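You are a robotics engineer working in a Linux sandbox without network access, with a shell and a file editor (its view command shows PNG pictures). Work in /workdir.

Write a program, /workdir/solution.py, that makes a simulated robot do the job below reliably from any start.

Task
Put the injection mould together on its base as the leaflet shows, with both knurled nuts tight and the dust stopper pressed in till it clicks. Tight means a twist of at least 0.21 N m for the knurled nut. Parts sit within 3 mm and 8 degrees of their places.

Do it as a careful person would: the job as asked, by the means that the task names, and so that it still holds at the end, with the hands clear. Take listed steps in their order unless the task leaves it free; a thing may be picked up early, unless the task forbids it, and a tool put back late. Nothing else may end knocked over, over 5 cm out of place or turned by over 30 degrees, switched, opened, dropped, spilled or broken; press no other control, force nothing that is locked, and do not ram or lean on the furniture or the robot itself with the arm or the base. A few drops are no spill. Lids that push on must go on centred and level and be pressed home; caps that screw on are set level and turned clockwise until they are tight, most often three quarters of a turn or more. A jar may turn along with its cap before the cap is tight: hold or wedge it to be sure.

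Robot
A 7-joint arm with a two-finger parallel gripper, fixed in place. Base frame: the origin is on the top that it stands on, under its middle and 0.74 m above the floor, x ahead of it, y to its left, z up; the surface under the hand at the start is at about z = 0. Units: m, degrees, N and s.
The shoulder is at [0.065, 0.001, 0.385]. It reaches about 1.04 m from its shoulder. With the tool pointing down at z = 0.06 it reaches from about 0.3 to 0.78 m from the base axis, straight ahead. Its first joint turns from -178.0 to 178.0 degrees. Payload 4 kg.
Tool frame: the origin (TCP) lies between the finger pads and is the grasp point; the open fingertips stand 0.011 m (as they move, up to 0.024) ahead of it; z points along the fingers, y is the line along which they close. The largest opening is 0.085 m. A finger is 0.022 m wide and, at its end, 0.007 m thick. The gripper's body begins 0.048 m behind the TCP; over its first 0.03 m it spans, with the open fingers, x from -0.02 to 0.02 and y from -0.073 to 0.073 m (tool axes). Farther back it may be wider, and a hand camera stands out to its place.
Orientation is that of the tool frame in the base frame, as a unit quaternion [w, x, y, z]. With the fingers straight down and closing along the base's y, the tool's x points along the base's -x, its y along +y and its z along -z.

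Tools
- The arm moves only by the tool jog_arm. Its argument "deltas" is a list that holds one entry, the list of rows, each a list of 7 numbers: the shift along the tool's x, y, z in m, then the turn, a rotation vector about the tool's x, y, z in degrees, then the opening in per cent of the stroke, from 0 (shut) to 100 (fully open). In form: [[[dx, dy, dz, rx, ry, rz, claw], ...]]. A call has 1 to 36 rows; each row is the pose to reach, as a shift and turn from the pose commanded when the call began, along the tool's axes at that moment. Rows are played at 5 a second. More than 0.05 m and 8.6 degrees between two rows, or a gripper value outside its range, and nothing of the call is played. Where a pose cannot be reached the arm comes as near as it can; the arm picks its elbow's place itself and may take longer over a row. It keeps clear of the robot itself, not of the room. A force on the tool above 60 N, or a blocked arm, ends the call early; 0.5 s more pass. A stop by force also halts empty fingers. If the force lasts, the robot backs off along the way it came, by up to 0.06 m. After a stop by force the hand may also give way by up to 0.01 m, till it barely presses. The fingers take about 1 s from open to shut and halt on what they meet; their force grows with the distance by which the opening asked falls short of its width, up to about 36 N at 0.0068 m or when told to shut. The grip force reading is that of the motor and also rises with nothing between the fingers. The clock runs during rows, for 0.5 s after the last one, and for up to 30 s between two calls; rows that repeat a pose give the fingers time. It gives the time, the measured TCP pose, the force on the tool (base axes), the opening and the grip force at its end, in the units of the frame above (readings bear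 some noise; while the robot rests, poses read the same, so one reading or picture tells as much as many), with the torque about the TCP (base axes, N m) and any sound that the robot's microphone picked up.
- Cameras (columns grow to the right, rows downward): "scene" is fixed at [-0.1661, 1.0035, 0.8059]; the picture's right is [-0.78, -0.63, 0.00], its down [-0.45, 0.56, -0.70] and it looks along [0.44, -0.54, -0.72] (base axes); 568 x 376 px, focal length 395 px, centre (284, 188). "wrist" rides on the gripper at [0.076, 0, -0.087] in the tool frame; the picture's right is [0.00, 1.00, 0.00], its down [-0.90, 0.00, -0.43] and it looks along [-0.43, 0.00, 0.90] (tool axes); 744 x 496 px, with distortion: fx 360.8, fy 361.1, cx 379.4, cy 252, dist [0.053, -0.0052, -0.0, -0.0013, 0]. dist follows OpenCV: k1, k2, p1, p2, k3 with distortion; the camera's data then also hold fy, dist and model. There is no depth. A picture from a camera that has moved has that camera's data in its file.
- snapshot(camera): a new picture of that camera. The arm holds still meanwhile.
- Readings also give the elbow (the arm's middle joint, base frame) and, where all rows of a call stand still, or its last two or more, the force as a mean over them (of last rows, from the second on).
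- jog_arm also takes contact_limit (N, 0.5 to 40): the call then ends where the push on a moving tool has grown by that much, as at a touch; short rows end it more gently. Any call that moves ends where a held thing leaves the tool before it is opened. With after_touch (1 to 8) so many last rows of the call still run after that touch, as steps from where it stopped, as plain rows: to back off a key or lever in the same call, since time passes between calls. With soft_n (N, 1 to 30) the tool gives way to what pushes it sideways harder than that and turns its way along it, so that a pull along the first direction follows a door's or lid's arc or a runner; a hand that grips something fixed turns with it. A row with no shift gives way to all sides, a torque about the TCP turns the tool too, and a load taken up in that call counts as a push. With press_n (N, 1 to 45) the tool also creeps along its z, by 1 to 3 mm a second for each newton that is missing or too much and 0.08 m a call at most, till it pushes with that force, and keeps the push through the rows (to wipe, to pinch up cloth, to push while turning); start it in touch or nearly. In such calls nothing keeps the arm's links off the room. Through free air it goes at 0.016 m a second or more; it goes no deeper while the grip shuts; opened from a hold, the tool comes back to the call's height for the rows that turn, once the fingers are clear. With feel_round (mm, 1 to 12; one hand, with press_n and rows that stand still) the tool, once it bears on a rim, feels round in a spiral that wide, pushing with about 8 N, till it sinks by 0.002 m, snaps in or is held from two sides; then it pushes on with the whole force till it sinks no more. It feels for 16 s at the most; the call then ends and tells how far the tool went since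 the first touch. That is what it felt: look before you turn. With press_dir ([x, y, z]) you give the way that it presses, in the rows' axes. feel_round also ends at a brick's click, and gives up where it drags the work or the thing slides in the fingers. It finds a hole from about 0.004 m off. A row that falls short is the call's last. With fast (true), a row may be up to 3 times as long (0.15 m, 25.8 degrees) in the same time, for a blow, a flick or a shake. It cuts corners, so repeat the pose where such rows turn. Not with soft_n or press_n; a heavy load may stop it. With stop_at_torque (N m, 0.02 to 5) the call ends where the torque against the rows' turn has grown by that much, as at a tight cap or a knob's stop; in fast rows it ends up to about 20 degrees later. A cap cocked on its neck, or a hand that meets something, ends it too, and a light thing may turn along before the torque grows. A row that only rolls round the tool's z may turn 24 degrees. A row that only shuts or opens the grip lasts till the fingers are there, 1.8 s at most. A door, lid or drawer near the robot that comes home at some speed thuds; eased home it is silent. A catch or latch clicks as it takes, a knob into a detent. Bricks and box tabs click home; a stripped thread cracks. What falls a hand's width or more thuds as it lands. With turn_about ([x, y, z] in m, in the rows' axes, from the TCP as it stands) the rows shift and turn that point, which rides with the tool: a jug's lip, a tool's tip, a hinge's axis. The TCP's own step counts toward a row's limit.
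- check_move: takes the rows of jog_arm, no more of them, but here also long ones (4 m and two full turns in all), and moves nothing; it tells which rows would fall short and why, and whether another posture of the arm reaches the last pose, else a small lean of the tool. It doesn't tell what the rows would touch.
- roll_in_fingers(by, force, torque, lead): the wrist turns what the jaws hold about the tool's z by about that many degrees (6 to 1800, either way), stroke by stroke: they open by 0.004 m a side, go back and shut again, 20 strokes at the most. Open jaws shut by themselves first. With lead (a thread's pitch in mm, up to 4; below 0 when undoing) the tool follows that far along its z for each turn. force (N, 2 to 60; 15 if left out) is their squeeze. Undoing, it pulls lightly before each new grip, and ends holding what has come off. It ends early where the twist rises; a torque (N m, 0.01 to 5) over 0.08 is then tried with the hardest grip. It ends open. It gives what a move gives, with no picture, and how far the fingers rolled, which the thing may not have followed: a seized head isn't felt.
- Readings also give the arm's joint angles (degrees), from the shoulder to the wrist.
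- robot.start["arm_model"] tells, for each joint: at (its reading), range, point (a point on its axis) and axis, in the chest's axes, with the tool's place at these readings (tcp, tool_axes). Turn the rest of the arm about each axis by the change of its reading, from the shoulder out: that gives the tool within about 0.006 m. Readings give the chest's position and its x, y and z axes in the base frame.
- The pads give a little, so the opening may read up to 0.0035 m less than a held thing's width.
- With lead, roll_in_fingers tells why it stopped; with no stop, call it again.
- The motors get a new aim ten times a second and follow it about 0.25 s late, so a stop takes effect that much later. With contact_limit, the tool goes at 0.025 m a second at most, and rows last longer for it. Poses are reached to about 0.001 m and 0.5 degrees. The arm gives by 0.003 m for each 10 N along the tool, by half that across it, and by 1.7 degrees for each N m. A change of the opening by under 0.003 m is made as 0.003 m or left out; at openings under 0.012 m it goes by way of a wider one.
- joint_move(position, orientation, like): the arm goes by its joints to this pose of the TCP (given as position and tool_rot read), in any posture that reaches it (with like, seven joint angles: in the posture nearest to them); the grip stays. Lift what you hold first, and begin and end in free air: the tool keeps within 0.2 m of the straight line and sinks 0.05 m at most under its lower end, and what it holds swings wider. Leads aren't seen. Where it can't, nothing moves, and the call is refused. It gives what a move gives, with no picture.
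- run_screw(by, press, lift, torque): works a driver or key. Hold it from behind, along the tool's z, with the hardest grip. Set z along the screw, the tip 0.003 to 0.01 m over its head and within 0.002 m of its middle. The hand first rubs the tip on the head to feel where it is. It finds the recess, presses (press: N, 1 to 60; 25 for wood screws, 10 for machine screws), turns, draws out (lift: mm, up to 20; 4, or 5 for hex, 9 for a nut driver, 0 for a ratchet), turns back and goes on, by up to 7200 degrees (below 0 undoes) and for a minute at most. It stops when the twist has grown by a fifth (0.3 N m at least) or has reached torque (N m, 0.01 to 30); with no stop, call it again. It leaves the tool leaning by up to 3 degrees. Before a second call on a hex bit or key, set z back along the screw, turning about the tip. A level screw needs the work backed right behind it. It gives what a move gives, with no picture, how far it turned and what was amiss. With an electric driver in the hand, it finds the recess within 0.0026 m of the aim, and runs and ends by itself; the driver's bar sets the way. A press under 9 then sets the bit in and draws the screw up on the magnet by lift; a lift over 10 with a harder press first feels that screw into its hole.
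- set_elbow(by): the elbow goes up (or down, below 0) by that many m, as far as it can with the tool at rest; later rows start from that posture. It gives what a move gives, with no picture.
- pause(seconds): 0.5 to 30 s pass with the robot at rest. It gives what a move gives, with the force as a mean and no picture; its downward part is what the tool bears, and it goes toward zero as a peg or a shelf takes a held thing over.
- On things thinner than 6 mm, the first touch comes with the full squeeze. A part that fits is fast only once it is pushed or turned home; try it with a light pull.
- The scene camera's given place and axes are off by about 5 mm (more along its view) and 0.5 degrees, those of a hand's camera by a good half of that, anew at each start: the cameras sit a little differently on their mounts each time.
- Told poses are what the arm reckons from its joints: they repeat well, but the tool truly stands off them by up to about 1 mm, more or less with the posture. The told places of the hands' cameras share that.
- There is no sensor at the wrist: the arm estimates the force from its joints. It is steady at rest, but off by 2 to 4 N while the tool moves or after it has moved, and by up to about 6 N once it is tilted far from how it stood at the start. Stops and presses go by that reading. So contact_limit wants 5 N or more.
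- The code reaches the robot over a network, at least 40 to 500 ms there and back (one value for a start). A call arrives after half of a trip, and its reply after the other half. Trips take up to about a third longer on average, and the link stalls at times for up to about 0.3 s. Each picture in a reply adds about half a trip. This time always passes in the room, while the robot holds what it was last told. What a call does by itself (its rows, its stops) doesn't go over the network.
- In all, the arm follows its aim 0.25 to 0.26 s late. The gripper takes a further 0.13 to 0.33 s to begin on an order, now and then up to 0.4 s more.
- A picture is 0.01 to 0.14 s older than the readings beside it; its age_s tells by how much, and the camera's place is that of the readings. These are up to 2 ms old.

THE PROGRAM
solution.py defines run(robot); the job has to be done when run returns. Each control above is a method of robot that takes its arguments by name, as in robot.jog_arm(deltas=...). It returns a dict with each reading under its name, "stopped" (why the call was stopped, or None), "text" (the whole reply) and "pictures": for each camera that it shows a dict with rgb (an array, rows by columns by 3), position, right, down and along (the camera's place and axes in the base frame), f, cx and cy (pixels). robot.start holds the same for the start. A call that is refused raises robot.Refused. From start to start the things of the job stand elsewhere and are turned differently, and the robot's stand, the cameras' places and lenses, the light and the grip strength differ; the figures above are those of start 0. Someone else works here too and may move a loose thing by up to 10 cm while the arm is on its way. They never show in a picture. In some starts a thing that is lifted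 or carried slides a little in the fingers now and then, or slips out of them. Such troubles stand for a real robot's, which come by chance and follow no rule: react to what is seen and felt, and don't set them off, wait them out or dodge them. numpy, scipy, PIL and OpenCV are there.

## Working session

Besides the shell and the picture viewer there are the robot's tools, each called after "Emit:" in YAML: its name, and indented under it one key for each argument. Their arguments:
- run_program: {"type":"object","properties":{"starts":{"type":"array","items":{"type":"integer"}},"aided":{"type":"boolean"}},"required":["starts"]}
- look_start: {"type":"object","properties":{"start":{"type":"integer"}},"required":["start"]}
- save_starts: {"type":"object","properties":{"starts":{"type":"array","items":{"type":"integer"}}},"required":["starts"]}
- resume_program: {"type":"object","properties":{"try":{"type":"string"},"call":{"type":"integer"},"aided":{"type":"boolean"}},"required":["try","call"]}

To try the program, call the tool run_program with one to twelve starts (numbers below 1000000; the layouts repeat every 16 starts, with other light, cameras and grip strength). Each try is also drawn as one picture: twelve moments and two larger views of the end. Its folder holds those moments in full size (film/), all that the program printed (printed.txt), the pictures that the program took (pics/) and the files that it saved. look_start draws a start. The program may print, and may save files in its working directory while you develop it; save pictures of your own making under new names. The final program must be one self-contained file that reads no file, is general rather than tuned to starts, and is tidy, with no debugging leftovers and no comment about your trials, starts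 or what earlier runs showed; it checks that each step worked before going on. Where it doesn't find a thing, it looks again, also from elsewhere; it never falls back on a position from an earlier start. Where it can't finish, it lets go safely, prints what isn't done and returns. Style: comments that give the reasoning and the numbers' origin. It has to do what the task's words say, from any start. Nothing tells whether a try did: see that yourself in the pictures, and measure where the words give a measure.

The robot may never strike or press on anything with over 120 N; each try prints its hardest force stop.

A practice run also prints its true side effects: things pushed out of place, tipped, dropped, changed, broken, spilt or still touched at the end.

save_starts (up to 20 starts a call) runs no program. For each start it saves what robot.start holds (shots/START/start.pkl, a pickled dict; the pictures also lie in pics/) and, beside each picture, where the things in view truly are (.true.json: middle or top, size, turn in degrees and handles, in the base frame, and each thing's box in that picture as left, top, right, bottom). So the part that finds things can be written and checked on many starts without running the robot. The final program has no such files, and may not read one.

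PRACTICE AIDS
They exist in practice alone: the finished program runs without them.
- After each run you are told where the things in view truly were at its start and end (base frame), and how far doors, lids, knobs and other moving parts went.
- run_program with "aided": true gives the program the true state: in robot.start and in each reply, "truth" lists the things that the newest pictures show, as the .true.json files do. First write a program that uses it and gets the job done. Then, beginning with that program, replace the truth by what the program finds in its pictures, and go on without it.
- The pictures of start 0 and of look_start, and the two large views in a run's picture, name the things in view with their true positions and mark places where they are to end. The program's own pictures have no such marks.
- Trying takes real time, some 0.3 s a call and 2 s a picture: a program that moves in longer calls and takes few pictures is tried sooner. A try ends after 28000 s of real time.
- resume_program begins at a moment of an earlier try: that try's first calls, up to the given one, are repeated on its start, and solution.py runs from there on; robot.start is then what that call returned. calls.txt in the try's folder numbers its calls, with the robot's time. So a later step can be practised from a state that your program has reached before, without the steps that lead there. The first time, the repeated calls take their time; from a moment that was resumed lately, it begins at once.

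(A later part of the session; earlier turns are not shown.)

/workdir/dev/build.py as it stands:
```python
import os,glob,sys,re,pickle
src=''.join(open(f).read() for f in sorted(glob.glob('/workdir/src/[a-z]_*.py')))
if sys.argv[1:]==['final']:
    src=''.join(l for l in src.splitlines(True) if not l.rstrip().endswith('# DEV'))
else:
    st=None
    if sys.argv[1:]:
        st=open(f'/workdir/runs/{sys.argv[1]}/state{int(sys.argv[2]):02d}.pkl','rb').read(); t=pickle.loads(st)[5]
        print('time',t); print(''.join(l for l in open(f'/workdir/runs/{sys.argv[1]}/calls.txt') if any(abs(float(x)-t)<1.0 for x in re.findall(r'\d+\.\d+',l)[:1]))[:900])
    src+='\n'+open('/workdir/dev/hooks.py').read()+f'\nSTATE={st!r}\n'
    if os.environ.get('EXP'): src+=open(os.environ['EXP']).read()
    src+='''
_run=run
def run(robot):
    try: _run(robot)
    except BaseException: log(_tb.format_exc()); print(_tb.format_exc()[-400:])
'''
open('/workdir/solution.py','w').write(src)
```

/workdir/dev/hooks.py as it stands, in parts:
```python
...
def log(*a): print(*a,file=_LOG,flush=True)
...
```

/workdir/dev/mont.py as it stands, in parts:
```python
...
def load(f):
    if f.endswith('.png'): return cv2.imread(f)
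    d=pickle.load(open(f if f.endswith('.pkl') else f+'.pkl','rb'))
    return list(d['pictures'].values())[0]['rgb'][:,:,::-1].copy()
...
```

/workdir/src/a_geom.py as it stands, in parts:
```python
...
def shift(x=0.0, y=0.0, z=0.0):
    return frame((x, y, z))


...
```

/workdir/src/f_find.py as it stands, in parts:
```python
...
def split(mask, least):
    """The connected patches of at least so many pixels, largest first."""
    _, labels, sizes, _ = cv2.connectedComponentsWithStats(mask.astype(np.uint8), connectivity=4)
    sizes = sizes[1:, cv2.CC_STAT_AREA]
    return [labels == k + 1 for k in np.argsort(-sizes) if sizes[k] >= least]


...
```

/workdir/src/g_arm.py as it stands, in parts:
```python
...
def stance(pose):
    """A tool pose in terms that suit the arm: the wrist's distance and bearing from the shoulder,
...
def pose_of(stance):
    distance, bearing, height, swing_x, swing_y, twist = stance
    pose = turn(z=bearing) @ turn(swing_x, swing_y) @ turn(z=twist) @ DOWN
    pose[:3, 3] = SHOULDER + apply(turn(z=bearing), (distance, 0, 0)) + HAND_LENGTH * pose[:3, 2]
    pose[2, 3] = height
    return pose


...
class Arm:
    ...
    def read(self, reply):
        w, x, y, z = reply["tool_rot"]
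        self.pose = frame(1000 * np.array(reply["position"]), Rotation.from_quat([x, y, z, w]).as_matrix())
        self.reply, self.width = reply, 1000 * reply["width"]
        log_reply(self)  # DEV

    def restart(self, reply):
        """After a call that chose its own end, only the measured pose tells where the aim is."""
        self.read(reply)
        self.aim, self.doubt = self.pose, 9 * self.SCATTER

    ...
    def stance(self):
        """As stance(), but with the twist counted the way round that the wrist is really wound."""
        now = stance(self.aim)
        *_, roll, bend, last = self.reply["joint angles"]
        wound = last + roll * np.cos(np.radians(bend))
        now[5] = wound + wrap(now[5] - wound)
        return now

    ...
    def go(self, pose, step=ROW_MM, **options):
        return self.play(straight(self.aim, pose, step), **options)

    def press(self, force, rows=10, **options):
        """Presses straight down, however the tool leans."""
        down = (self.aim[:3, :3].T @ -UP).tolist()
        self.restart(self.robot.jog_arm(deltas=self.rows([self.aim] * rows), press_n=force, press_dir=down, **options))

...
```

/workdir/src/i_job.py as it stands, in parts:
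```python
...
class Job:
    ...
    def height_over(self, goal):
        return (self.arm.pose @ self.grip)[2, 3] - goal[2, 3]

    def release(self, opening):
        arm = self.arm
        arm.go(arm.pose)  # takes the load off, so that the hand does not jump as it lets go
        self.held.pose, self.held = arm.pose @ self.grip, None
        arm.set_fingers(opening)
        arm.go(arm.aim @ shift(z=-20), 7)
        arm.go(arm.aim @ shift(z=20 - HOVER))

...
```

```bash
cd /workdir; cat > dev/s.py <<'EOF'
import sys,re
# one line a step
for run in sys.argv[1:]:
    print('#',run); out=''
    for l in open(f'/workdir/runs/{run}/log.txt'):
        w=re.sub(r'[\[\]]',' ',l).split()
        if not w or w[0]=='.' or w[0] in('refit','thing','plan','mould'): continue
        f=lambda i,n=1:f'{float(w[i]):.{n}f}'
        if w[0]=='=====': print(out); out=w[1][:5]
        elif w[0]=='last': out+=f' L{w[2][1:]}/{w[4][1:]}'
        elif w[0]=='grasp': out+=f' w{w[1]}'+(f' t{w[3]}' if w[3]!='0' else '')
        elif w[0]=='held':
            if w[1]=='poor': out+=f' POOR{w[2][1:]}'
            else: out+=f' h{w[1][1:]}'+(f'({f(6)},{f(8)},{f(10,0)})' if max(abs(float(w[6])),abs(float(w[8])),abs(float(w[10]))/2)>1.2 else '')
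        elif w[0]=='down': out+=f' D{f(3)}'
        elif w[0]=='felt': out+=f' F({f(1)},{f(2)},{f(3)})'+('' if 'sank' in l else ' '.join(w[4:9]))
        elif w[0]=='seated': out+=f' S{w[1][1:]}/{w[2][1:]} z{f(5)}'
        elif w[0]=='rolled': out+=f' R{w[1]}'+(' '+' '.join(w[7:11]) if len(w)>6 else '')
        else: out+=' <'+' '.join(w)[:150]+'>'
    print(out)
EOF
python dev/s.py 015_start3 015_start7 | cut -c1-1500
```

```text
# 015_start3
 <calibrated 0.75 0.77 0.8 0.69 0.53 0.64 -1.07 -0.28 -7.41 -0.35 0.24 0.17 432.72 -99.67 0.01 -0.12 -0.08 135.05>
space L.0/.63 w56.0 t15 h.68 h.68 h.7 D-0.2 S.66/.94 z-0.0
space L.0/.8 w56.0 h.81 h.74 h.76 D0.1 S.73/.93 z-0.5
eject L.91/.0 <!! trouble the ejector is no longer there 498.5 112.4 92.4 186.0> L.91/.8 w56.0 h.8 POOR.2 h.75(0.0,4.8,-0) h.75 D-0.1 S.79/.77 z-0.0
pin L.41/.33 w6.1 h.64 h.63 h.64 D0.2 S.56/.41 z-0.6
pin L.41/.14 w6.1 h.6 h.66 h.63 D0.1 S.72/.41 z-0.4
pin L.41/.0 w6.1 h.6 h.61 h.61 D-0.1 S.49/.41 z-0.6
pin L.41/.0 w6.1 h.64 h.64 h.64 D-0.2 S.72/.41 z-0.3
retai L.0/.82 w56.0 h.79 h.74 h.68 D-0.1 S.72/.55 z-0.5
sprin L.0/.63 w15.7 h.75 h.61 h.64 D0.1 S.76/.53 z0.3
sprin L.0/.67 w16.0 t8 h.7 h.61 h.61 D-0.3 S.81/.88 z0.6
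core L.72/.72 w56.0 h.64 h.67 h.66 D0.3 S.66/.97 z0.4
inser L.0/.66 w34.7 h.72 h.76 h.76 D9.8 F(-0.4,-0.9,-0.4) S.69/.71 z0.2
inser L.0/.54 w34.7 t15 h.59 h.7 h.73 D-0.7 S.75/.72 z1.7
cavit L.83/.8 w56.0 t7 h.81 h.82 h.8 D0.2 S.8/.98 z0.4
nut L.0/.61 w29.1 h.66 h.64 h.67 D9.2 F(-0.5,0.6,6.2) <started 5.8 5.8> R2.9 R-0.1 R-2.3 the twist at the <exp> <exp 0.3 : 1.0 strokes: 2 stopped: the twist at the wrist rose to the torque asked for> <exp 0.4 : 1.0 strokes: 2 stopped: the twist at the wrist rose to the torque asked for> <exp 0.5 : 90.0 strokes: 4> S.7/.56 z-0.8
nut L.0/.64 w30.1 t7 h.57 h.58 <set down -0.6 nut 505.1 -446.0 37.6 yaw -45 tilt 0 m 0.64> L.0/.56 w30.1 h.65 h.64 h.66 D6.8 <started 6.4 6.4> R4.3 R2.3 R1.0 the twist at the <exp> <exp 0.21 : 0.0 strokes: 2 stopped: the twist at the wrist rose to the torque asked for> <exp 0.3 : 1.0 strokes: 2 stopped: the twist at the wrist rose to the torque asked for> S.62/.59 z-0.3
bush L.0/.71 w25.9 h.78 h.68 h.69 D0.5 S.77/.6 z0.0
ring L.0/.78 w50.9 h.71 h.71 h.75 D15.2 F(-1.3,-0.2,0.3) S.83/.0 z0.8
stopp L.0/.62 w19.5 t7 POOR.47 h.71(-3.0,5.0,5) h.71 h.7 D2.4 <pressed 2.3 None> <exp time: 1469.1> <position: 0.4348, -0.1008, 0.1607> <tool_rot: 0.003, 0.991, -0.131, 0.026> <ft_force: -6.2, 4.9, 30.9> <mean force: -5.48, 4.74, 27.36> <wrist_torque: -0.41, 0.28, 0.14> <width: 0.0195> <grasp_force: 43.7> <joint angles: -10.8, 31.3, 6.1, 119.7, -7.4, 26.4, 7.6> <elbow: 0.2742, -0.047, 0.744> <joints allow a turn about the tool's z of: 240.0, -240.0> <chest position: -0.0003, -0.0001, 0.3847> <chest axes: 1.0, 0.0, 0.0005 , 0.0, 1.0, -0.0001 , -0.0005, 0.0001, 1.0 'stopped', 'text', 'time', 'position', 'tool_rot', 'ft_force', 'mean force', '> S.74/.86 z0.7
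# 015_start7
 <calibrated 0.86 0.89 0.61 0.84 0.75 0.89 -0.93 -0.48 0.17 0.18 0.24 0.24 476.88 185.84 0.19 0.22 -0.2 -0.04>
space L.0/.78 w56.1 h.82 h.85 h.87 D0.5 S.77/.93 z0.0
space L.0/.55 w56.1 t30 h.88 h.8 h.75 D-0.0 S.72/.94 z0.0
eject L.0/.88 w56.1 h.89 h.85 h.85 D0.2 S.88/.75 z0.0
pin L.41/.0 w5.9 h.69 h.75 h.75 D-0.1 S.62/.41 z-0.6
pin L.41/.0 w5.9 h.65 h.78 h.75 D0.0 S.76/.41 z-0.6
pin L.41/.0 w5.9 h.64 h.77 h.76 D0.1 S.6/.41 z0.0
pin L.41/.0 w5.9 t8 h.71 h.73 h.71 D-0.4 S.73/.41 z-0.6
retai L.0/.87 w56.1 h.87 h.82 h.79 D0.2 S.81/.59 z-0.2
sprin L.0/.69 w15.5 h.82 h.76 h.77 D0.4 S.83/.88 z0.5
sprin L.0/.71 w14.9 h.78 h.7 h.74 D-0.2 S.76/.41 z-0.2
core L.78/.72 w56.1 h.73 h.7 h.7 D0.3 S.79/.97 z0.2
inser L.0/.73 w34.7 h.71 h.73 h.74 D9.8 F(-0.9,-1.0,-0.4) S.69/.71 z0.1
inser L.0/.6 w35.3 t45 POOR.17 h.57(3.5,-1.5,-3) h.62 <set down 3.5 insert 680.5 108.5 40.7 yaw 30 tilt 1 m 0.60> L.0/.67 w34.7 h.62 h.64 h.63 D9.4 F(0.1,-0.5,-0.8) S.75/.71 z0.1
cavit L.89/.88 w56.1 t8 h.87 h.89 h.87 D0.7 S.9/.98 z0.2
nut L.0/.64 w28.7 h.63 h.72 h.75 D6.9 <!! trouble the nut slipped from the fingers 460. 147.5 148.4 738.2> L.0/.71 w29.7 t7 h.64 h.65 <set down -0.4 nut 680.8 109.0 38.0 yaw 15 tilt 0 m 0.71> L.0/.7 w29.7 h.64 h.72 h.74 D18.8 F(1.4,2.0,19.2) POOR.21 h.72(-4.4,-2.0,-2) h.72 D20.8 F(2.7,-0.2,21.1) h.71 h.74 D21.3 F(1.4,-1.4,21.3) <!! trouble there is no room to put down the nut 409.5 182.9 158.3 893.4> h.73 h.73 D21.5 F(0.4,-0.7,21.4) h.72 h.74 D21.8 F(1.1,-2.9,21.9) h.74 h.73 D21.6 F(0.5,-3.2,22.0) <!! trouble there is no room to put down the nut 406.8 181.3 157.6 978.2> h.72 h.74 D21.8 F(1.9,-2.1,21.8) h.74 h.73 D21.9 F(0.0,-1.9,21.8) h.75 h.74 D21.7 F(-2.4,-1.1,21.5) <!! trouble there is no room to put down the nut 405.2 185.6 157.5 1066.8> h.73 h.74 D21.8 F(-0.1,-2.5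,22.5) h.75 h.75 D22.0 F(-0.4,-3.5,22.1) h.75 h.75 D22.4 F(-0.1,-2.7,22.1) <!! trouble there is no room to put down the nut 405.5 181.9 157.6 1152.5> h.75 h.75 D22.3 F(1.1,1.1,22.0) h.75 h.74 D21.8 F(-2.3,-0.3,22.1) h.75 h.75 D22.4 F(-0.1,1.6,22.1) <!! trouble there is no room to put down the nut 408.9 188.9 157.7 1238.2> h.75 h.76 D22.5 F(2.2,0.2,22.3) h.75 h.75 D22.3 F(2.1,-1.5,22.4) h.75 h.74 D22.4 F(0.0,0.4,22.2) <!! trouble there is no room to put down the nut 407.3 187.2 158.4 1324.4> <Traceback (most recent call last):> <File "solution.py", line 1437, in run> <try: _run(robot)> <~~~~^^^^^^^> <File "solution.py", line 1387, in run> <job.run()> <~~~~~~~^^> <File "solution.py", line 1375, in run> <self.do_st
```

```bash
cd /workdir && grep -n -i 'sound\|click\|crack\|thud' runs/015_start*/log.txt | cut -c1-260 | head; echo; grep -A14 'down \[.*6\.9' runs/015_start7/log.txt | cut -c1-330 | head -18; echo; grep -B12 -A12 'ejector is no longer' runs/015_start3/log.txt | grep -v ' \. [mt]' | cut -c1-200;  grep -A100 '===== stopper' runs/015_start3/log.txt | grep -B4 -A3 'pressed' | cut -c1-300; grep -A1 'chest axes.*stopped' runs/015_start3/log.txt | cut -c1-700
```

```text
   down [-0.31 -0.41  6.94] False
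      . t 736.9 p [460.1 147.7 147.9] F [0.1, 1.0, 2.2] T [-0.1, -0.12, 0.11] w 0.0 g 29.1 q [  74   85  101  118   97  -86 -176] out of reach, approached as far as the arm can: row 11 (row 11: joint 7 at its end (1 is at the shoulder); short by 0.0 m and 0.0 degrees)|stopped in row 12: the held thing left the tool; the commande
      . t 738.2 p [460.  147.5 148.4] F [0.5, 1.1, 2.3] T [-0.07, -0.01, 0.05] w 0.0 g 29.9 q [  74   85  102  118   97  -87 -175] 
!! trouble the nut slipped from the fingers [460.  147.5 148.4] 738.2
      . t 740.5 p [460.1 147.  209.3] F [-2.0, 1.6, 1.5] T [-0.21, -0.22, 0.06] w 0.0 g 29.2 q [  73   82  111  116  103  -94 -175] 
      . miss [ 0.57  0.28 -0.82] [ 0.  0. -0.] change [ 0.51  0.25 -0.74  0.01 -0.01  0.  ]
      . t 743.2 p [460.1 147.1 209.2] F [-1.9, 1.5, 1.6] T [-0.2, -0.2, 0.06] w 85.1 g 0.1 q [  73   82  111  116  103  -94 -175] 
 plan nut       782.7  193.6   8.0 yaw   -0 tilt   0 m 0.77 stance [705.72  14.98  26.86   0.04  -7.42  -0.02] 29.4 41.4
      . t 746.9 p [460.1 147.1 209.2] F [-2.0, 1.5, 1.6] T [-0.2, -0.21, 0.05] w 85.1 g 0.0 q [  73   82  111  116  103  -94 -175] out of reach, approached as far as the arm can: row 1
      . t 749.5 p [771.2 190.7  95.3] F [1.4, 0.8, 1.8] T [-0.03, 0.24, 0.1] w 85.1 g 0.0 q [  32   88   93   38   86  -87 -159] 
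      . miss [-0.44 -0.24  0.92] [ 0.16 -0.33  0.35] change [-0.48 -0.17  0.96  0.2  -0.24  0.2 ]
      . t 753.1 p [771.9 190.1  96.2] F [0.6, 1.0, 1.1] T [-0.12, 0.09, 0.04] w 84.8 g 0.0 q [  21   73   24   38  155  -65 -171] out of reach, approached as far as the arm can: row 1
      . picture 108
   refit rack      700.2  301.2  12.4 yaw   -3 tilt   0 m 0.75 edges 0.75 moved [-0.35 -0.08  0.07]
   refit nut       781.6  193.5   7.9 yaw   -0 tilt   0 m 0.74 edges 0.74 moved [-1.07 -0.05 -0.02]

 plan ejector   498.8  112.7   5.7 yaw  165 tilt   0 m 0.79 stance [452.59  14.26  22.28   0.19  -0.08 -29.06] 56 68
      . picture 28
   refit ejector   497.2  113.4   5.7 yaw  164 tilt   0 m 0.00 edges 0.03 moved [-1.61  0.76  0.01]
   last look 0.91 0.79 0.0 [-1.61  0.75  0.01]
      . view 18
!! trouble the ejector is no longer there [498.5 112.4  92.4] 186.0
      . picture 29
   refit cavity    264.3  116.6   8.8 yaw  145 tilt   0 m 0.80 edges 0.8 moved [0.6  0.01 0.  ]
   refit spring    494.6  -28.8  14.8 yaw    0 tilt   0 m 0.72 edges 0.72 moved [ 0.12  0.35 -0.  ]
      . view 19
 plan ejector   434.8  178.0   5.8 yaw  161 tilt   0 m 0.82 stance [414.27  25.48  22.41  -0.1   -0.11 -44.45] 56 68
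      . t 1465.0 p [ 434.2 -100.5  160.7] F [0.9, 3.2, 1.7] T [-0.45, 0.14, 0.14] w 19.5 g 44.0 q [-11  31   6 120  -7  27   8] stopped in row 9: the force on the tool changed by as much as was asked; the commanded pose now lies on the row's line, as far along as the tool got
      . t 1466.3 p [ 434.3 -100.5  160.7] F [1.0, 3.3, 1.3] T [-0.45, 0.14, 0.14] w 19.5 g 43.7 q [-11  31   6 120  -7  27   8] 
   down [-0.11 -0.01  2.38] False
      . t 1469.1 p [ 434.8 -100.8  160.7] F [-6.2, 4.9, 30.9] T [-0.41, 0.28, 0.14] w 19.5 g 43.7 q [-11  31   6 120  -7  26   8] 
   pressed 2.3 None
  exp time: 1469.1
position: [0.4348, -0.1008, 0.1607]
tool_rot: [0.003, 0.991, -0.131, 0.026]
chest axes: [[1.0, 0.0, 0.0005], [0.0, 1.0, -0.0001], [-0.0005, 0.0001, 1.0]] ['stopped', 'text', 'time', 'position', 'tool_rot', 'ft_force', 'mean force', 'wrist_torque', 'width', 'grasp_force', 'joint angles', 'elbow', "joints allow a turn about the tool's z of", 'chest position', 'chest axes', 'truth', 'pictures'] []
      . t 1470.7 p [ 435.1 -100.8  160.6] F [-5.7, 4.8, 30.9] T [-0.4, 0.3, 0.14] w 19.5 g 43.5 q [-11  31   6 120  -8  26   8] 
```

```bash
cd /workdir && awk '/===== cavity/,/slipped/' runs/015_start7/log.txt | grep ' \. t \|plan\|down\|====' | sed 's/F \[[^]]*\] T \[[^]]*\]//' | cut -c1-420; grep -h 'out of reach' runs/015_start3/log.txt | sed 's/F \[[^]]*\] T \[[^]]*\]//' | cut -c1-330 | head
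```

```text
===== cavity (0, 0, 92)
      . t 658.9 p [495.4 183.3 188.4]  w 85.1 g 0.0 q [  55   46   53  101  136  -56 -164] 
 plan cavity    238.7  176.7   8.9 yaw  153 tilt   0 m 0.88 stance [267.74  36.1   22.88   6.66   3.42 -63.32] 56 68
      . t 660.5 p [495.6 183.3 188.7]  w 85.1 g 0.0 q [  47   40   38  100  148  -50 -175] out of reach, approached as far as the arm can: row 1
      . t 662.8 p [247.5 172.4  92.1]  w 85.1 g 0.1 q [  65   45   43  141  100  -36 -159] 
      . t 664.7 p [248.4 171.8  92.3]  w 85.1 g 0.1 q [  44   39   14  140  109  -16 -170] out of reach, approached as far as the arm can: row 1
 plan cavity    238.2  176.7   9.2 yaw  153 tilt   0 m 0.86 stance [267.83  36.    23.16   6.79   3.52 -63.16] 56 68
      . t 666.2 p [248.  171.7  92.2]  w 85.1 g 0.0 q [  46   39   15  140  111  -17 -172] 
      . t 667.9 p [247.9 171.9  92.4]  w 68.3 g 0.0 q [  45   39   15  140  112  -18 -172] 
      . t 671.4 p [240.1 175.8  29.6]  w 68.3 g 0.1 q [  48   53   17  140   69  -22 -131] 
      . t 673.0 p [239.8 176.1  23.5]  w 68.3 g 0.1 q [  48   54   17  140   67  -23 -130] 
      . t 675.0 p [240.1 176.2  23.6]  w 56.1 g 40.8 q [  48   54   17  140   67  -23 -130] 
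      . t 676.9 p [240.1 176.3  43.7]  w 56.1 g 40.8 q [  45   50   13  140   73  -18 -135] 
      . t 678.3 p [240.  176.8  73.3]  w 56.1 g 41.1 q [  37   43    2  140   94   -8 -157] 
      . t 682.1 p [477.7 184.8 169.5]  w 56.1 g 40.4 q [  54   52   56   96  133  -67 -162] 
      . t 683.6 p [477.9 185.8 169.5]  w 56.1 g 40.6 q [  47   46   41   96  144  -60 -172] out of reach, approached as far as the arm can: row 1
      . t 685.7 p [476.9 184.6 154. ]  w 56.1 g 40.4 q [  49   50   46   97  138  -60 -167] 
      . t 687.2 p [477.4 185.5 151. ]  w 56.1 g 40.0 q [  50   51   48   97  136  -61 -165] 
      . t 691.2 p [477.9 185.2 115.7]  w 56.1 g 41.1 q [  49   54   46   97  134  -58 -164] 
   down [ 0.23 -0.07  0.65] False
      . t 692.3 p [477.8 185.1 115.7]  w 56.1 g 40.4 q [  49   54   46   97  134  -58 -164] 
      . t 694.0 p [478.  185.3 115.8]  w 68.6 g 0.1 q [  49   54   46   97  134  -58 -164] 
      . t 695.5 p [481.1 184.7 136.1]  w 68.6 g 0.1 q [  50   53   48   96  135  -61 -165] 
      . t 696.8 p [487.9 185.  185.3]  w 68.6 g 0.0 q [  52   50   54   93  137  -68 -166] 
      . t 698.4 p [487.9 185.  185.1]  w 85.1 g 0.1 q [  52   50   54   93  137  -68 -166] 
===== nut (-70, 0, 110)
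      . t 700.1 p [487.9 184.9 185.1]  w 85.1 g 0.2 q [  52   50   54   93  137  -68 -166] 
 plan nut       655.9  203.5   7.9 yaw   -0 tilt   0 m 0.63 stance [629.62  18.83  26.98   0.06  -0.02  -3.84] 29.4 41.4
      . t 702.2 p [488.1 185.  185.4]  w 85.1 g 0.1 q [  46   46   40   93  147  -63 -174] out of reach, approached as far as the arm can: row 1
      . t 704.1 p [656.  204.1  97.3]  w 85.1 g 0.0 q [  38   68   45   63  134  -66 -158] 
      . t 706.0 p [655.7 203.8  97.3]  w 85.1 g 0.0 q [  27   62   19   63  160  -58 -172] out of reach, approached as far as the arm can: row 1
 plan nut       656.2  203.5   7.9 yaw   -0 tilt   0 m 0.72 stance [629.75  18.81  26.96   0.07  -0.03  -3.83] 29.4 41.4
      . t 708.3 p [656.  203.1  96.5]  w 85.1 g 0.1 q [  28   62   20   64  158  -57 -171] 
      . t 710.4 p [656.3 203.5  97. ]  w 41.9 g 0.1 q [  28   62   20   64  158  -57 -171] 
      . t 713.9 p [656.3 204.3  33.3]  w 41.9 g 0.1 q [  34   72   36   63  138  -58 -160] 
      . t 715.4 p [656.3 203.5  27.3]  w 41.9 g 0.0 q [  34   72   36   63  138  -57 -160] 
      . t 717.5 p [656.1 204.   27.7]  w 28.7 g 40.0 q [  35   72   37   63  138  -57 -160] 
      . t 719.4 p [656.8 204.   47. ]  w 28.7 g 40.5 q [  35   70   37   64  138  -59 -161] 
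      . t 720.4 p [656.1 203.6  77.5]  w 28.7 g 40.8 q [  36   68   39   64  139  -61 -161] 
      . t 722.6 p [656.6 203.6  77.8]  w 28.7 g 41.1 q [  26   64   17   63  162  -55 -173] out of reach, approached as far as the arm can: row 1
      . t 725.2 p [407.1 185.8 174.4]  w 28.7 g 40.6 q [  54   35   38  116  147  -40 -145] 
      . t 726.9 p [407.5 185.7 173.7]  w 28.7 g 41.1 q [  38   32   14  115  167  -35 -165] out of reach, approached as far as the arm can: row 1
      . t 728.8 p [406.9 185.6 159.3]  w 28.7 g 40.8 q [  41   34   17  116  163  -33 -162] 
      . t 730.2 p [406.  186.3 155.5]  w 28.7 g 40.7 q [  41   34   19  116  160  -33 -159] 
      . t 732.5 p [406.6 185.2 145. ]  w 28.7 g 40.4 q [  47   37   27  117  150  -33 -149] stopped in row 8: the force on the tool changed by as much as was asked; the commanded pose now lies on the row's line, as far along as the tool got
      . t 732.5 p [406.6 185.2 145. ]  w 28.7 g 40.4 q [  47   37   27  117  150  -33 -149] stopped in row 8: the force on the tool changed by as much as was asked; the commanded pose now lies on the row's line, as far along as the tool got
      . t 733.8 p [406.6 185.2 145. ]  w 28.7 g 41.0 q [  47   37   27  117  150  -33 -149] 
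   down [-0.31 -0.41  6.94] False
      . t 736.9 p [460.1 147.7 147.9]  w 0.0 g 29.1 q [  74   85  101  118   97  -86 -176] out of reach, approached as far as the arm can: row 11 (row 11: joint 7 at its end (1 is at the shoulder); short by 0.0 m and 0.0 degrees)|stopped in row 12: the held thing left the tool; the commanded pose is now the measured one
      . t 738.2 p [460.  147.5 148.4]  w 0.0 g 29.9 q [  74   85  102  118   97  -87 -175] 
      . t 2.6 p [448.7 102.1 400.8]  w 85.1 g 0.0 q [-11  17 -34  91  10  75 156] out of reach, approached as far as the arm can: row 1
      . t 50.5 p [447.1 -84.6 189.8]  w 85.1 g 0.0 q [   2   30   20  114  -16   38 -107] out of reach, approached as far as the arm can: row 1
      . t 64.2 p [ 446.7 -113.4  189.4]  w 85.1 g 0.1 q [-32  32 -22 112  19  39 134] out of reach, approached as far as the arm can: row 1
      . t 118.9 p [ 498.7 -166.7  146.8]  w 85.1 g 0.1 q [-24  48   2  85  -8  60 -16] out of reach, approached as far as the arm can: row 1
      . t 1031.8 p [ 482.1 -149.5  204.5]  w 85.1 g 0.1 q [  -6   34   20  103  -16   46 -148] out of reach, approached as far as the arm can: row 1
      . t 1038.6 p [ 643.8 -449.5   95.4]  w 85.1 g 0.1 q [-41  73 -11  37  10  63   4] out of reach, approached as far as the arm can: row 1
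```

```bash
cd /workdir && python - <<'EOF'
import pickle
d=pickle.load(open('shots/7/start.pkl','rb'))
print(d['arm_model']); print(d['joint angles'])
EOF
python - <<'EOF'
import re,numpy as np
for r in ('015_start3','015_start7'):
    q=[(float(m[0]),[int(x) for x in m[1].split()]) for m in re.findall(r'\. t ([\d.]+) .* q \[([^\]]*)\]',open(f'/workdir/runs/{r}/log.txt').read())]
    print(r,' '.join(f'{t:.0f}:{a[2]},{a[4]},{a[5]},{a[6]}' for t,a in q[::14] if t<760 or r[-1]=='3'))
EOF
```

```text
{'at': [86.35, 33.62, 5.69, 79.01, -3.44, 67.46, 99.67], 'range': [[-175.0, 175.0], [-126.0, 126.0], [-175.0, 175.0], [2.0, 145.0], [-175.0, 175.0], [-117.0, 117.0], [-175.0, 175.0]], 'point': [[0.06, 0.0, -0.1283], [0.0654, -0.0003, 0.0], [0.0792, 0.1155, 0.1752], [0.0803, 0.2327, 0.3501], [0.1065, 0.4235, 0.2701], [0.1228, 0.52, 0.2296], [0.1226, 0.5203, 0.0622]], 'axis': [[0.0, 0.0, 1.0], [-0.998, 0.0637, 0.0], [-0.0353, -0.5525, -0.8327], [-0.9878, 0.1459, -0.0549], [-0.1558, -0.9109, 0.382], [-0.9857, 0.1688, 0.0005], [0.0003, -0.0014, 1.0]], 'slides': [False, False, False, False, False, False, False], 'tcp': [0.1225, 0.5205, -0.0799], 'tool_axes': [[-1.0, 0.0008, 0.0003], [0.0008, 1.0, 0.0014], [-0.0003, 0.0014, -1.0]]}
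[86.3, 33.6, 5.7, 79.0, -3.4, 67.5, 99.7]
015_start3 0:-78,32,83,133 50:20,-16,38,-107 88:11,-41,19,17 124:-29,34,27,29 162:2,-7,8,-29 186:0,-1,28,-28 218:5,-8,21,-22 249:-2,3,43,-4 275:-4,3,55,-1 304:-17,15,38,49 336:-1,1,22,-4 364:-2,2,63,5 396:-2,3,39,23 426:8,-11,24,-19 465:6,-10,23,-18 510:11,-8,9,-29 537:-7,-24,-14,-34 564:7,-10,24,-20 596:7,-8,30,-20 625:0,-2,56,6 657:30,-8,10,-32 688:7,-14,35,-14 721:10,-11,62,-1 754:40,-40,44,-94 1039:-11,10,63,4 1073:-5,8,36,-5 1103:-11,12,25,-18 1313:32,-44,27,-74 1361:8,-8,31,8 1390:10,-14,44,15 1428:17,-13,38,-16 1465:6,-7,27,8
015_start7 0:6,-3,68,100 48:-24,20,44,50 80:36,-30,40,1 115:1,12,43,6 148:22,-26,104,-8 184:20,-37,27,10 207:22,-23,55,12 231:24,-22,69,11 257:7,-6,41,69 287:21,-26,37,16 313:21,-22,64,13 343:6,-9,32,57 371:29,-33,38,6 411:22,-37,27,8 443:19,-20,62,17 472:3,-51,3,22 499:31,-29,43,2 531:3,-4,32,-21 573:11,47,31,-85 606:23,42,-61,-19 637:41,140,-47,-168 663:43,100,-36,-159 692:46,134,-58,-164 719:37,138,-59,-161 747:111,103,-94,-175
```

```bash
cd /workdir && cat > dev/x3.py <<'EOF'
def EXPERIMENT(job,what,goal):
    arm=job.arm
    def tr(name):
        p=job.robot.snapshot(camera='wrist'); _N[0]+=1
        return [(t['centre'],t['yaw'],t['tilt']) for t in p.get('truth',[]) if name in t['name']]
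    if what=='stopper':
        for f in (33,37,41,45,45):
            arm.press(f,rows=15); log('  exp',f,round(job.height_over(goal),1),arm.reply['mean force'],{k:v for k,v in arm.reply.items() if k not in _STD+('text','pictures','truth')},tr('stopper'))
        arm.go(arm.pose); arm.go(shift(z=6)@arm.aim,1,contact_limit=5); log('  exp pull',round(job.height_over(goal),1),arm.reply['ft_force'],tr('stopper'))
        arm.go(shift(z=-6)@arm.aim,1,contact_limit=8); arm.press(45,rows=15)
        # try the joint move
        job.release(32); arm.go(shift(z=100)@arm.aim)
        b=arm.stance[1]
        for like,sw in (([b,12,0,125,170,-8,-170],-35),([b,12,0,125,0,8,0],-35),([b,12,0,125,170,-40,-170],0),([b,12,0,125,0,40,0],0)):
            p=pose_of((300,b,350,0,sw,0)); x,y,z,w=Rotation.from_matrix(p[:3,:3]).as_quat()
            try: arm.restart(job.robot.joint_move(position=(p[:3,3]/1000).tolist(),orientation=[w,x,y,z],like=[float(v) for v in like])); log('  exp jm',arm.reply['joint angles'],arm.reply['time'],arm.reply['stopped'])
            except job.robot.Refused as e: log('  exp refused',e)
        raise SystemExit
EOF
EXP=dev/x3.py python dev/build.py 015_start3 18; grep -A1 'exp 0.5' runs/015_start3/log.txt | cut -c1-300;  grep -B1 'exp 0.5' runs/015_start3/log.txt | cut -c1-300
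```

```text
time 1430.5
544 1430.5 s jog_arm
545 1430.8 s snapshot

  exp 0.5 : 90.0 strokes: 4 []
      . t 995.6 p [ 482.1 -149.7  204.1] F [-1.0, -0.8, -0.5] T [0.18, -0.12, -0.06] w 43.2 g 0.1 q [  14   41   52  104  -40   55 -126] 
      . t 992.6 p [ 482.2 -149.   134.2] F [0.1, -0.7, 1.4] T [0.12, -0.07, -0.04] w 43.2 g 0.0 q [  10   48   46  107  -47   46 -120] fingers rolled: 90.0|strokes: 4
  exp 0.5 : 90.0 strokes: 4 []
```

Emit:
resume_program:
  try: "015_start3"
  call: 544
  aided: true

```text
start 3: the program ran to its end; ended at 1540 s after 44 calls; force stops 0; side effects: none; picture: runs/016_start3/film.png
truly, at the start (base frame, m): ejector plate middle [0.498, 0.112, 0.006], turned -15.0 degrees; retainer plate middle [0.583, -0.223, 0.005], turned 2.0 degrees; core plate middle [0.289, -0.112, 0.01], turned -85.0 degrees; cavity plate middle [0.263, 0.116, 0.009], turned -35.0 degrees; ejector pin middle [0.61, -0.027, 0.048], turned -50.0 degrees; ejector pin middle [0.636, -0.058, 0.048], turned -50.0 degrees; ejector pin middle [0.662, -0.088, 0.048], turned -50.0 degrees; ejector pin middle [0.688, -0.119, 0.048], turned -50.0 degrees; spacer block middle [0.295, 0.208, 0.026], turned 105.0 degrees; return spring middle [0.494, -0.029, 0.015], turned 145.0 degrees; core insert middle [0.463, -0.3, 0.01], turned 8.0 degrees; spacer block middle [0.24, 0.014, 0.026], turned -33.0 degrees; return spring middle [0.791, -0.098, 0.015], turned -156.0 degrees; core insert middle [0.823, -0.253, 0.01], turned 166.0 degrees; sprue bush middle [0.694, -0.014, 0.017], turned 155.0 degrees; locating ring middle [0.549, -0.35, 0.006], turned 138.0 degrees
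truly, at the end (base frame, m): ejector plate middle [0.433, -0.1, 0.026], turned -45.0 degrees; retainer plate middle [0.433, -0.1, 0.037], turned -45.0 degrees; core plate middle [0.432, -0.1, 0.082], turned -45.0 degrees; cavity plate middle [0.432, -0.1, 0.101], turned -45.0 degrees; spacer block middle [0.383, -0.05, 0.046], turned -45.0 degrees; spacer block middle [0.482, -0.15, 0.046], turned -45.0 degrees; sprue bush middle [0.432, -0.1, 0.109], turned 165.0 degrees; locating ring middle [0.432, -0.1, 0.116], turned 122.0 degrees; knurled nut middle [0.383, -0.05, 0.118], turned -23.0 degrees; knurled nut middle [0.482, -0.149, 0.118], turned -42.0 degrees; dust stopper middle [0.432, -0.1, 0.129], turned 20.0 degrees
~~~^^^^^^^^^^^^^^^^^^^^^^^^^^^^^^^^^^^^^^^^^^
  File "solution.py", line 1355, in do_step
    if self.held.kind == kind and self.fit_in(seat):
                                  ~~~~~~~~~~~^^^^^^
  File "solution.py", line 1336, in fit_in
    EXPERIMENT(self, 'stopper', goal)  # DEV
    ~~~~~~~~~~^^^^^^^^^^^^^^^^^^^^^^^
  File "solution.py", line 1439, in EXPERIMENT
    raise SystemExit
SystemExit
```

```bash
cd /workdir; grep -v '^      \. [mpv]' runs/016_start3/log.txt | grep -v refit | sed -n '12,60p' | cut -c1-260; ls runs/016_start3/pics
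```

```text
      . t 1451.4 p [ 727.6 -303.1   35.2] F [-1.5, 2.0, 1.8] T [-0.41, -0.15, 0.09] w 19.5 g 43.5 q [-21  77  12  40 -13  56  -1] 
   grasp 19.5 tilt 7 off [0.37 0.51 0.41]
      . t 1453.4 p [ 727.3 -303.5   54.9] F [-0.3, 2.0, 0.6] T [-0.35, 0.01, -0.06] w 19.5 g 43.6 q [-21  75  12  40 -12  58  -1] 
      . t 1455.3 p [ 727.3 -302.7   83.6] F [-0.3, 1.4, 1.5] T [-0.15, -0.04, -0.08] w 19.5 g 43.6 q [-21  72  12  40 -12  60  -1] 
   held 0.52 [-1.01 -0.1  35.5 ] moved [ 0.45 -0.1   0.06] [-0.   0.2 -0. ]
      . t 1460.0 p [429.  -99.4 186.9] F [-0.3, -0.4, 0.7] T [-0.03, 0.12, -0.15] w 19.5 g 44.0 q [-11  26   6 124  -7  24   8] 
   held 0.52 [-0.86  0.19 35.54] moved [0.15 0.28 0.03] [0.01 0.27 0.  ]
   mould 0.57 [-0.02  0.   -0.1 ] [-0.11 -0.05  0.  ]
      . t 1462.4 p [429.8 -99.1 171.1] F [-0.1, -0.8, 1.1] T [0.06, 0.05, 0.1] w 19.5 g 44.5 q [-11  28   6 124  -8  21   8] 
   held 0.57 [-0.67 -0.12 35.59] moved [ 0.2  -0.3   0.05] [-0.01  0.41 -0.  ]
   mould 0.58 [-0.03 -0.35  0.01] [-0.1  -0.03 -0.06]
      . t 1464.2 p [429.4 -98.8 167.9] F [1.0, -0.4, 1.5] T [0.03, 0.13, 0.06] w 19.5 g 43.7 q [-11  28   6 124  -8  21   8] 
      . t 1466.9 p [429.7 -99.3 155.1] F [0.0, 0.0, 2.7] T [0.09, 0.1, 0.13] w 19.5 g 43.7 q [-11  30   5 125  -8  18   8] stopped in row 9: the force on the tool changed by as much as was asked; the commanded pose now lies on the row's line, as far along as t
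      . t 1466.9 p [429.7 -99.3 155.1] F [0.0, 0.0, 2.7] T [0.09, 0.1, 0.13] w 19.5 g 43.7 q [-11  30   5 125  -8  18   8] stopped in row 9: the force on the tool changed by as much as was asked; the commanded pose now lies on the row's line, as far along as t
      . t 1468.2 p [429.9 -99.3 155.1] F [0.2, -0.1, 2.1] T [0.09, 0.11, 0.14] w 19.5 g 43.5 q [-11  30   5 125  -8  18   8] 
   down [ 0.76 -0.53  1.67] False
      . t 1471.0 p [430.2 -99.5 153.9] F [-6.6, 1.9, 29.8] T [-0.01, 0.21, 0.07] w 19.5 g 43.5 q [-12  31   5 125  -8  17   8] heard: snap
   pressed 0.5 None
      . t 1474.8 p [430.6 -99.6 153.9] F [-5.9, 2.6, 31.6] T [-0.02, 0.19, 0.07] w 19.5 g 44.0 q [-12  31   5 125  -8  17   8] 
  exp 33 0.5 [-6.75, 2.51, 32.8] {'stopped': None} []
      . t 1479.0 p [430.6 -99.5 153.7] F [-6.7, 1.5, 35.9] T [-0.06, 0.17, 0.06] w 19.5 g 43.4 q [-12  31   5 125  -8  17   8] 
  exp 37 0.3 [-6.88, 1.47, 36.72] {'stopped': None} []
      . t 1483.3 p [430.8 -99.4 153.6] F [-8.3, 3.2, 40.9] T [-0.03, 0.2, 0.06] w 19.5 g 43.9 q [-12  31   5 125  -8  17   8] 
  exp 41 0.2 [-7.94, 2.13, 40.84] {'stopped': None} []
      . t 1487.4 p [430.9 -99.3 153.6] F [-8.9, 2.1, 45.1] T [-0.08, 0.22, 0.06] w 19.5 g 44.2 q [-12  31   5 125  -8  17   8] 
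  exp 45 0.2 [-8.89, 2.13, 45.06] {'stopped': None} []
      . t 1491.6 p [430.9 -99.3 153.5] F [-8.9, 2.1, 45.1] T [-0.08, 0.22, 0.07] w 19.5 g 43.8 q [-12  31   5 125  -8  17   8] 
  exp 45 0.1 [-8.89, 2.07, 45.15] {'stopped': None} []
      . t 1493.2 p [430.9 -99.3 153.5] F [-8.9, 2.1, 45.0] T [-0.09, 0.2, 0.06] w 19.5 g 43.9 q [-12  31   5 125  -8  17   8] 
      . t 1495.6 p [430.9 -99.3 153.6] F [-5.6, 1.3, 31.2] T [-0.1, 0.14, 0.06] w 19.5 g 44.3 q [-12  31   5 125  -8  17   8] 
  exp pull 0.2 [-5.6, 1.3, 31.2] []
      . t 1497.9 p [430.  -99.1 153.8] F [-0.2, 0.2, 4.9] T [-0.05, 0.14, -0.04] w 19.5 g 44.0 q [-12  30   5 125  -8  17   8] stopped in row 5: the force on the tool changed by as much as was asked; the commanded pose now lies on the row's line, as far along 
      . t 1497.9 p [430.  -99.1 153.8] F [-0.2, 0.2, 4.9] T [-0.05, 0.14, -0.04] w 19.5 g 44.0 q [-12  30   5 125  -8  17   8] stopped in row 5: the force on the tool changed by as much as was asked; the commanded pose now lies on the row's line, as far along 
      . t 1501.6 p [430.4 -99.2 153.6] F [-9.5, 3.2, 45.1] T [-0.09, 0.25, -0.05] w 19.5 g 43.9 q [-12  30   5 125  -8  17   8] 
      . t 1502.8 p [430.6 -99.5 153.6] F [-9.2, 3.1, 44.9] T [-0.08, 0.25, -0.05] w 19.5 g 43.3 q [-12  30   5 125  -8  17   8] 
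      . t 1505.6 p [430.1 -99.2 153.6] F [-0.1, 1.2, 1.9] T [-0.09, 0.07, 0.01] w 32.3 g 0.1 q [-12  30   5 126  -8  17   8] 
      . t 1507.2 p [427.1 -98.4 156.1] F [-1.7, 0.5, 0.2] T [-0.12, -0.16, -0.13] w 32.3 g 0.1 q [-12  30   5 125  -8  18   8] 
      . t 1507.2 p [427.1 -98.4 156.1] F [-1.7, 0.5, 0.2] T [-0.12, -0.16, -0.13] w 32.3 g 0.1 q [-12  30   5 125  -8  18   8] 
      . t 1508.6 p [421.1 -97.3 205.9] F [-0.6, 0.9, -0.3] T [-0.24, -0.06, -0.02] w 32.3 g 0.1 q [-10  22   7 124  -6  27   7] 
      . t 1510.2 p [421.5 -96.6 305.5] F [0.8, -0.4, 0.5] T [0.05, 0.22, -0.01] w 32.3 g 0.0 q [ -7  11   9 115  -2  47   2] 
      . t 1520.2 p [ 521.5 -124.   349.8] F [-0.5, -1.0, 1.3] T [0.23, 0.04, 0.19] w 32.3 g 0.1 q [   0    7   17  122  169  -16 -170] 
  exp jm [0.1, 7.4, 17.1, 122.2, 169.4, -15.5, -169.5] 1520.2 None
      . t 1530.1 p [ 521.8 -124.   349.5] F [-0.1, -0.1, -0.1] T [0.02, 0.05, 0.13] w 32.3 g 0.0 q [-15   8   0 122  -1  16   2] 
  exp jm [-15.2, 7.7, 0.1, 121.5, -1.1, 15.7, 1.5] 1530.1 None
      . t 1539.7 p [350.2 -77.8 349.8] F [0.0, -0.1, 0.8] T [-0.06, -0.03, 0.02] w 32.3 g 0.1 q [  59   27  104  116  152  -73 -140] 
  exp jm [59.3, 27.2, 103.5, 116.3, 152.1, -72.6, -140.0] 1539.7 None
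  exp refused it found no way there; nothing moved
Traceback (most recent call last):
  File "solution.py", line 1443, in run
608_wrist.json
608_wrist.png
613_wrist.json
613_wrist.png
618_wrist.json
618_wrist.png
620_wrist.json
620_wrist.png
622_wrist.json
622_wrist.png
628_wrist.json
628_wrist.png
630_wrist.json
630_wrist.png
632_wrist.json
632_wrist.png
634_wrist.json
634_wrist.png
636_wrist.json
636_wrist.png
639_wrist.json
639_wrist.png
```

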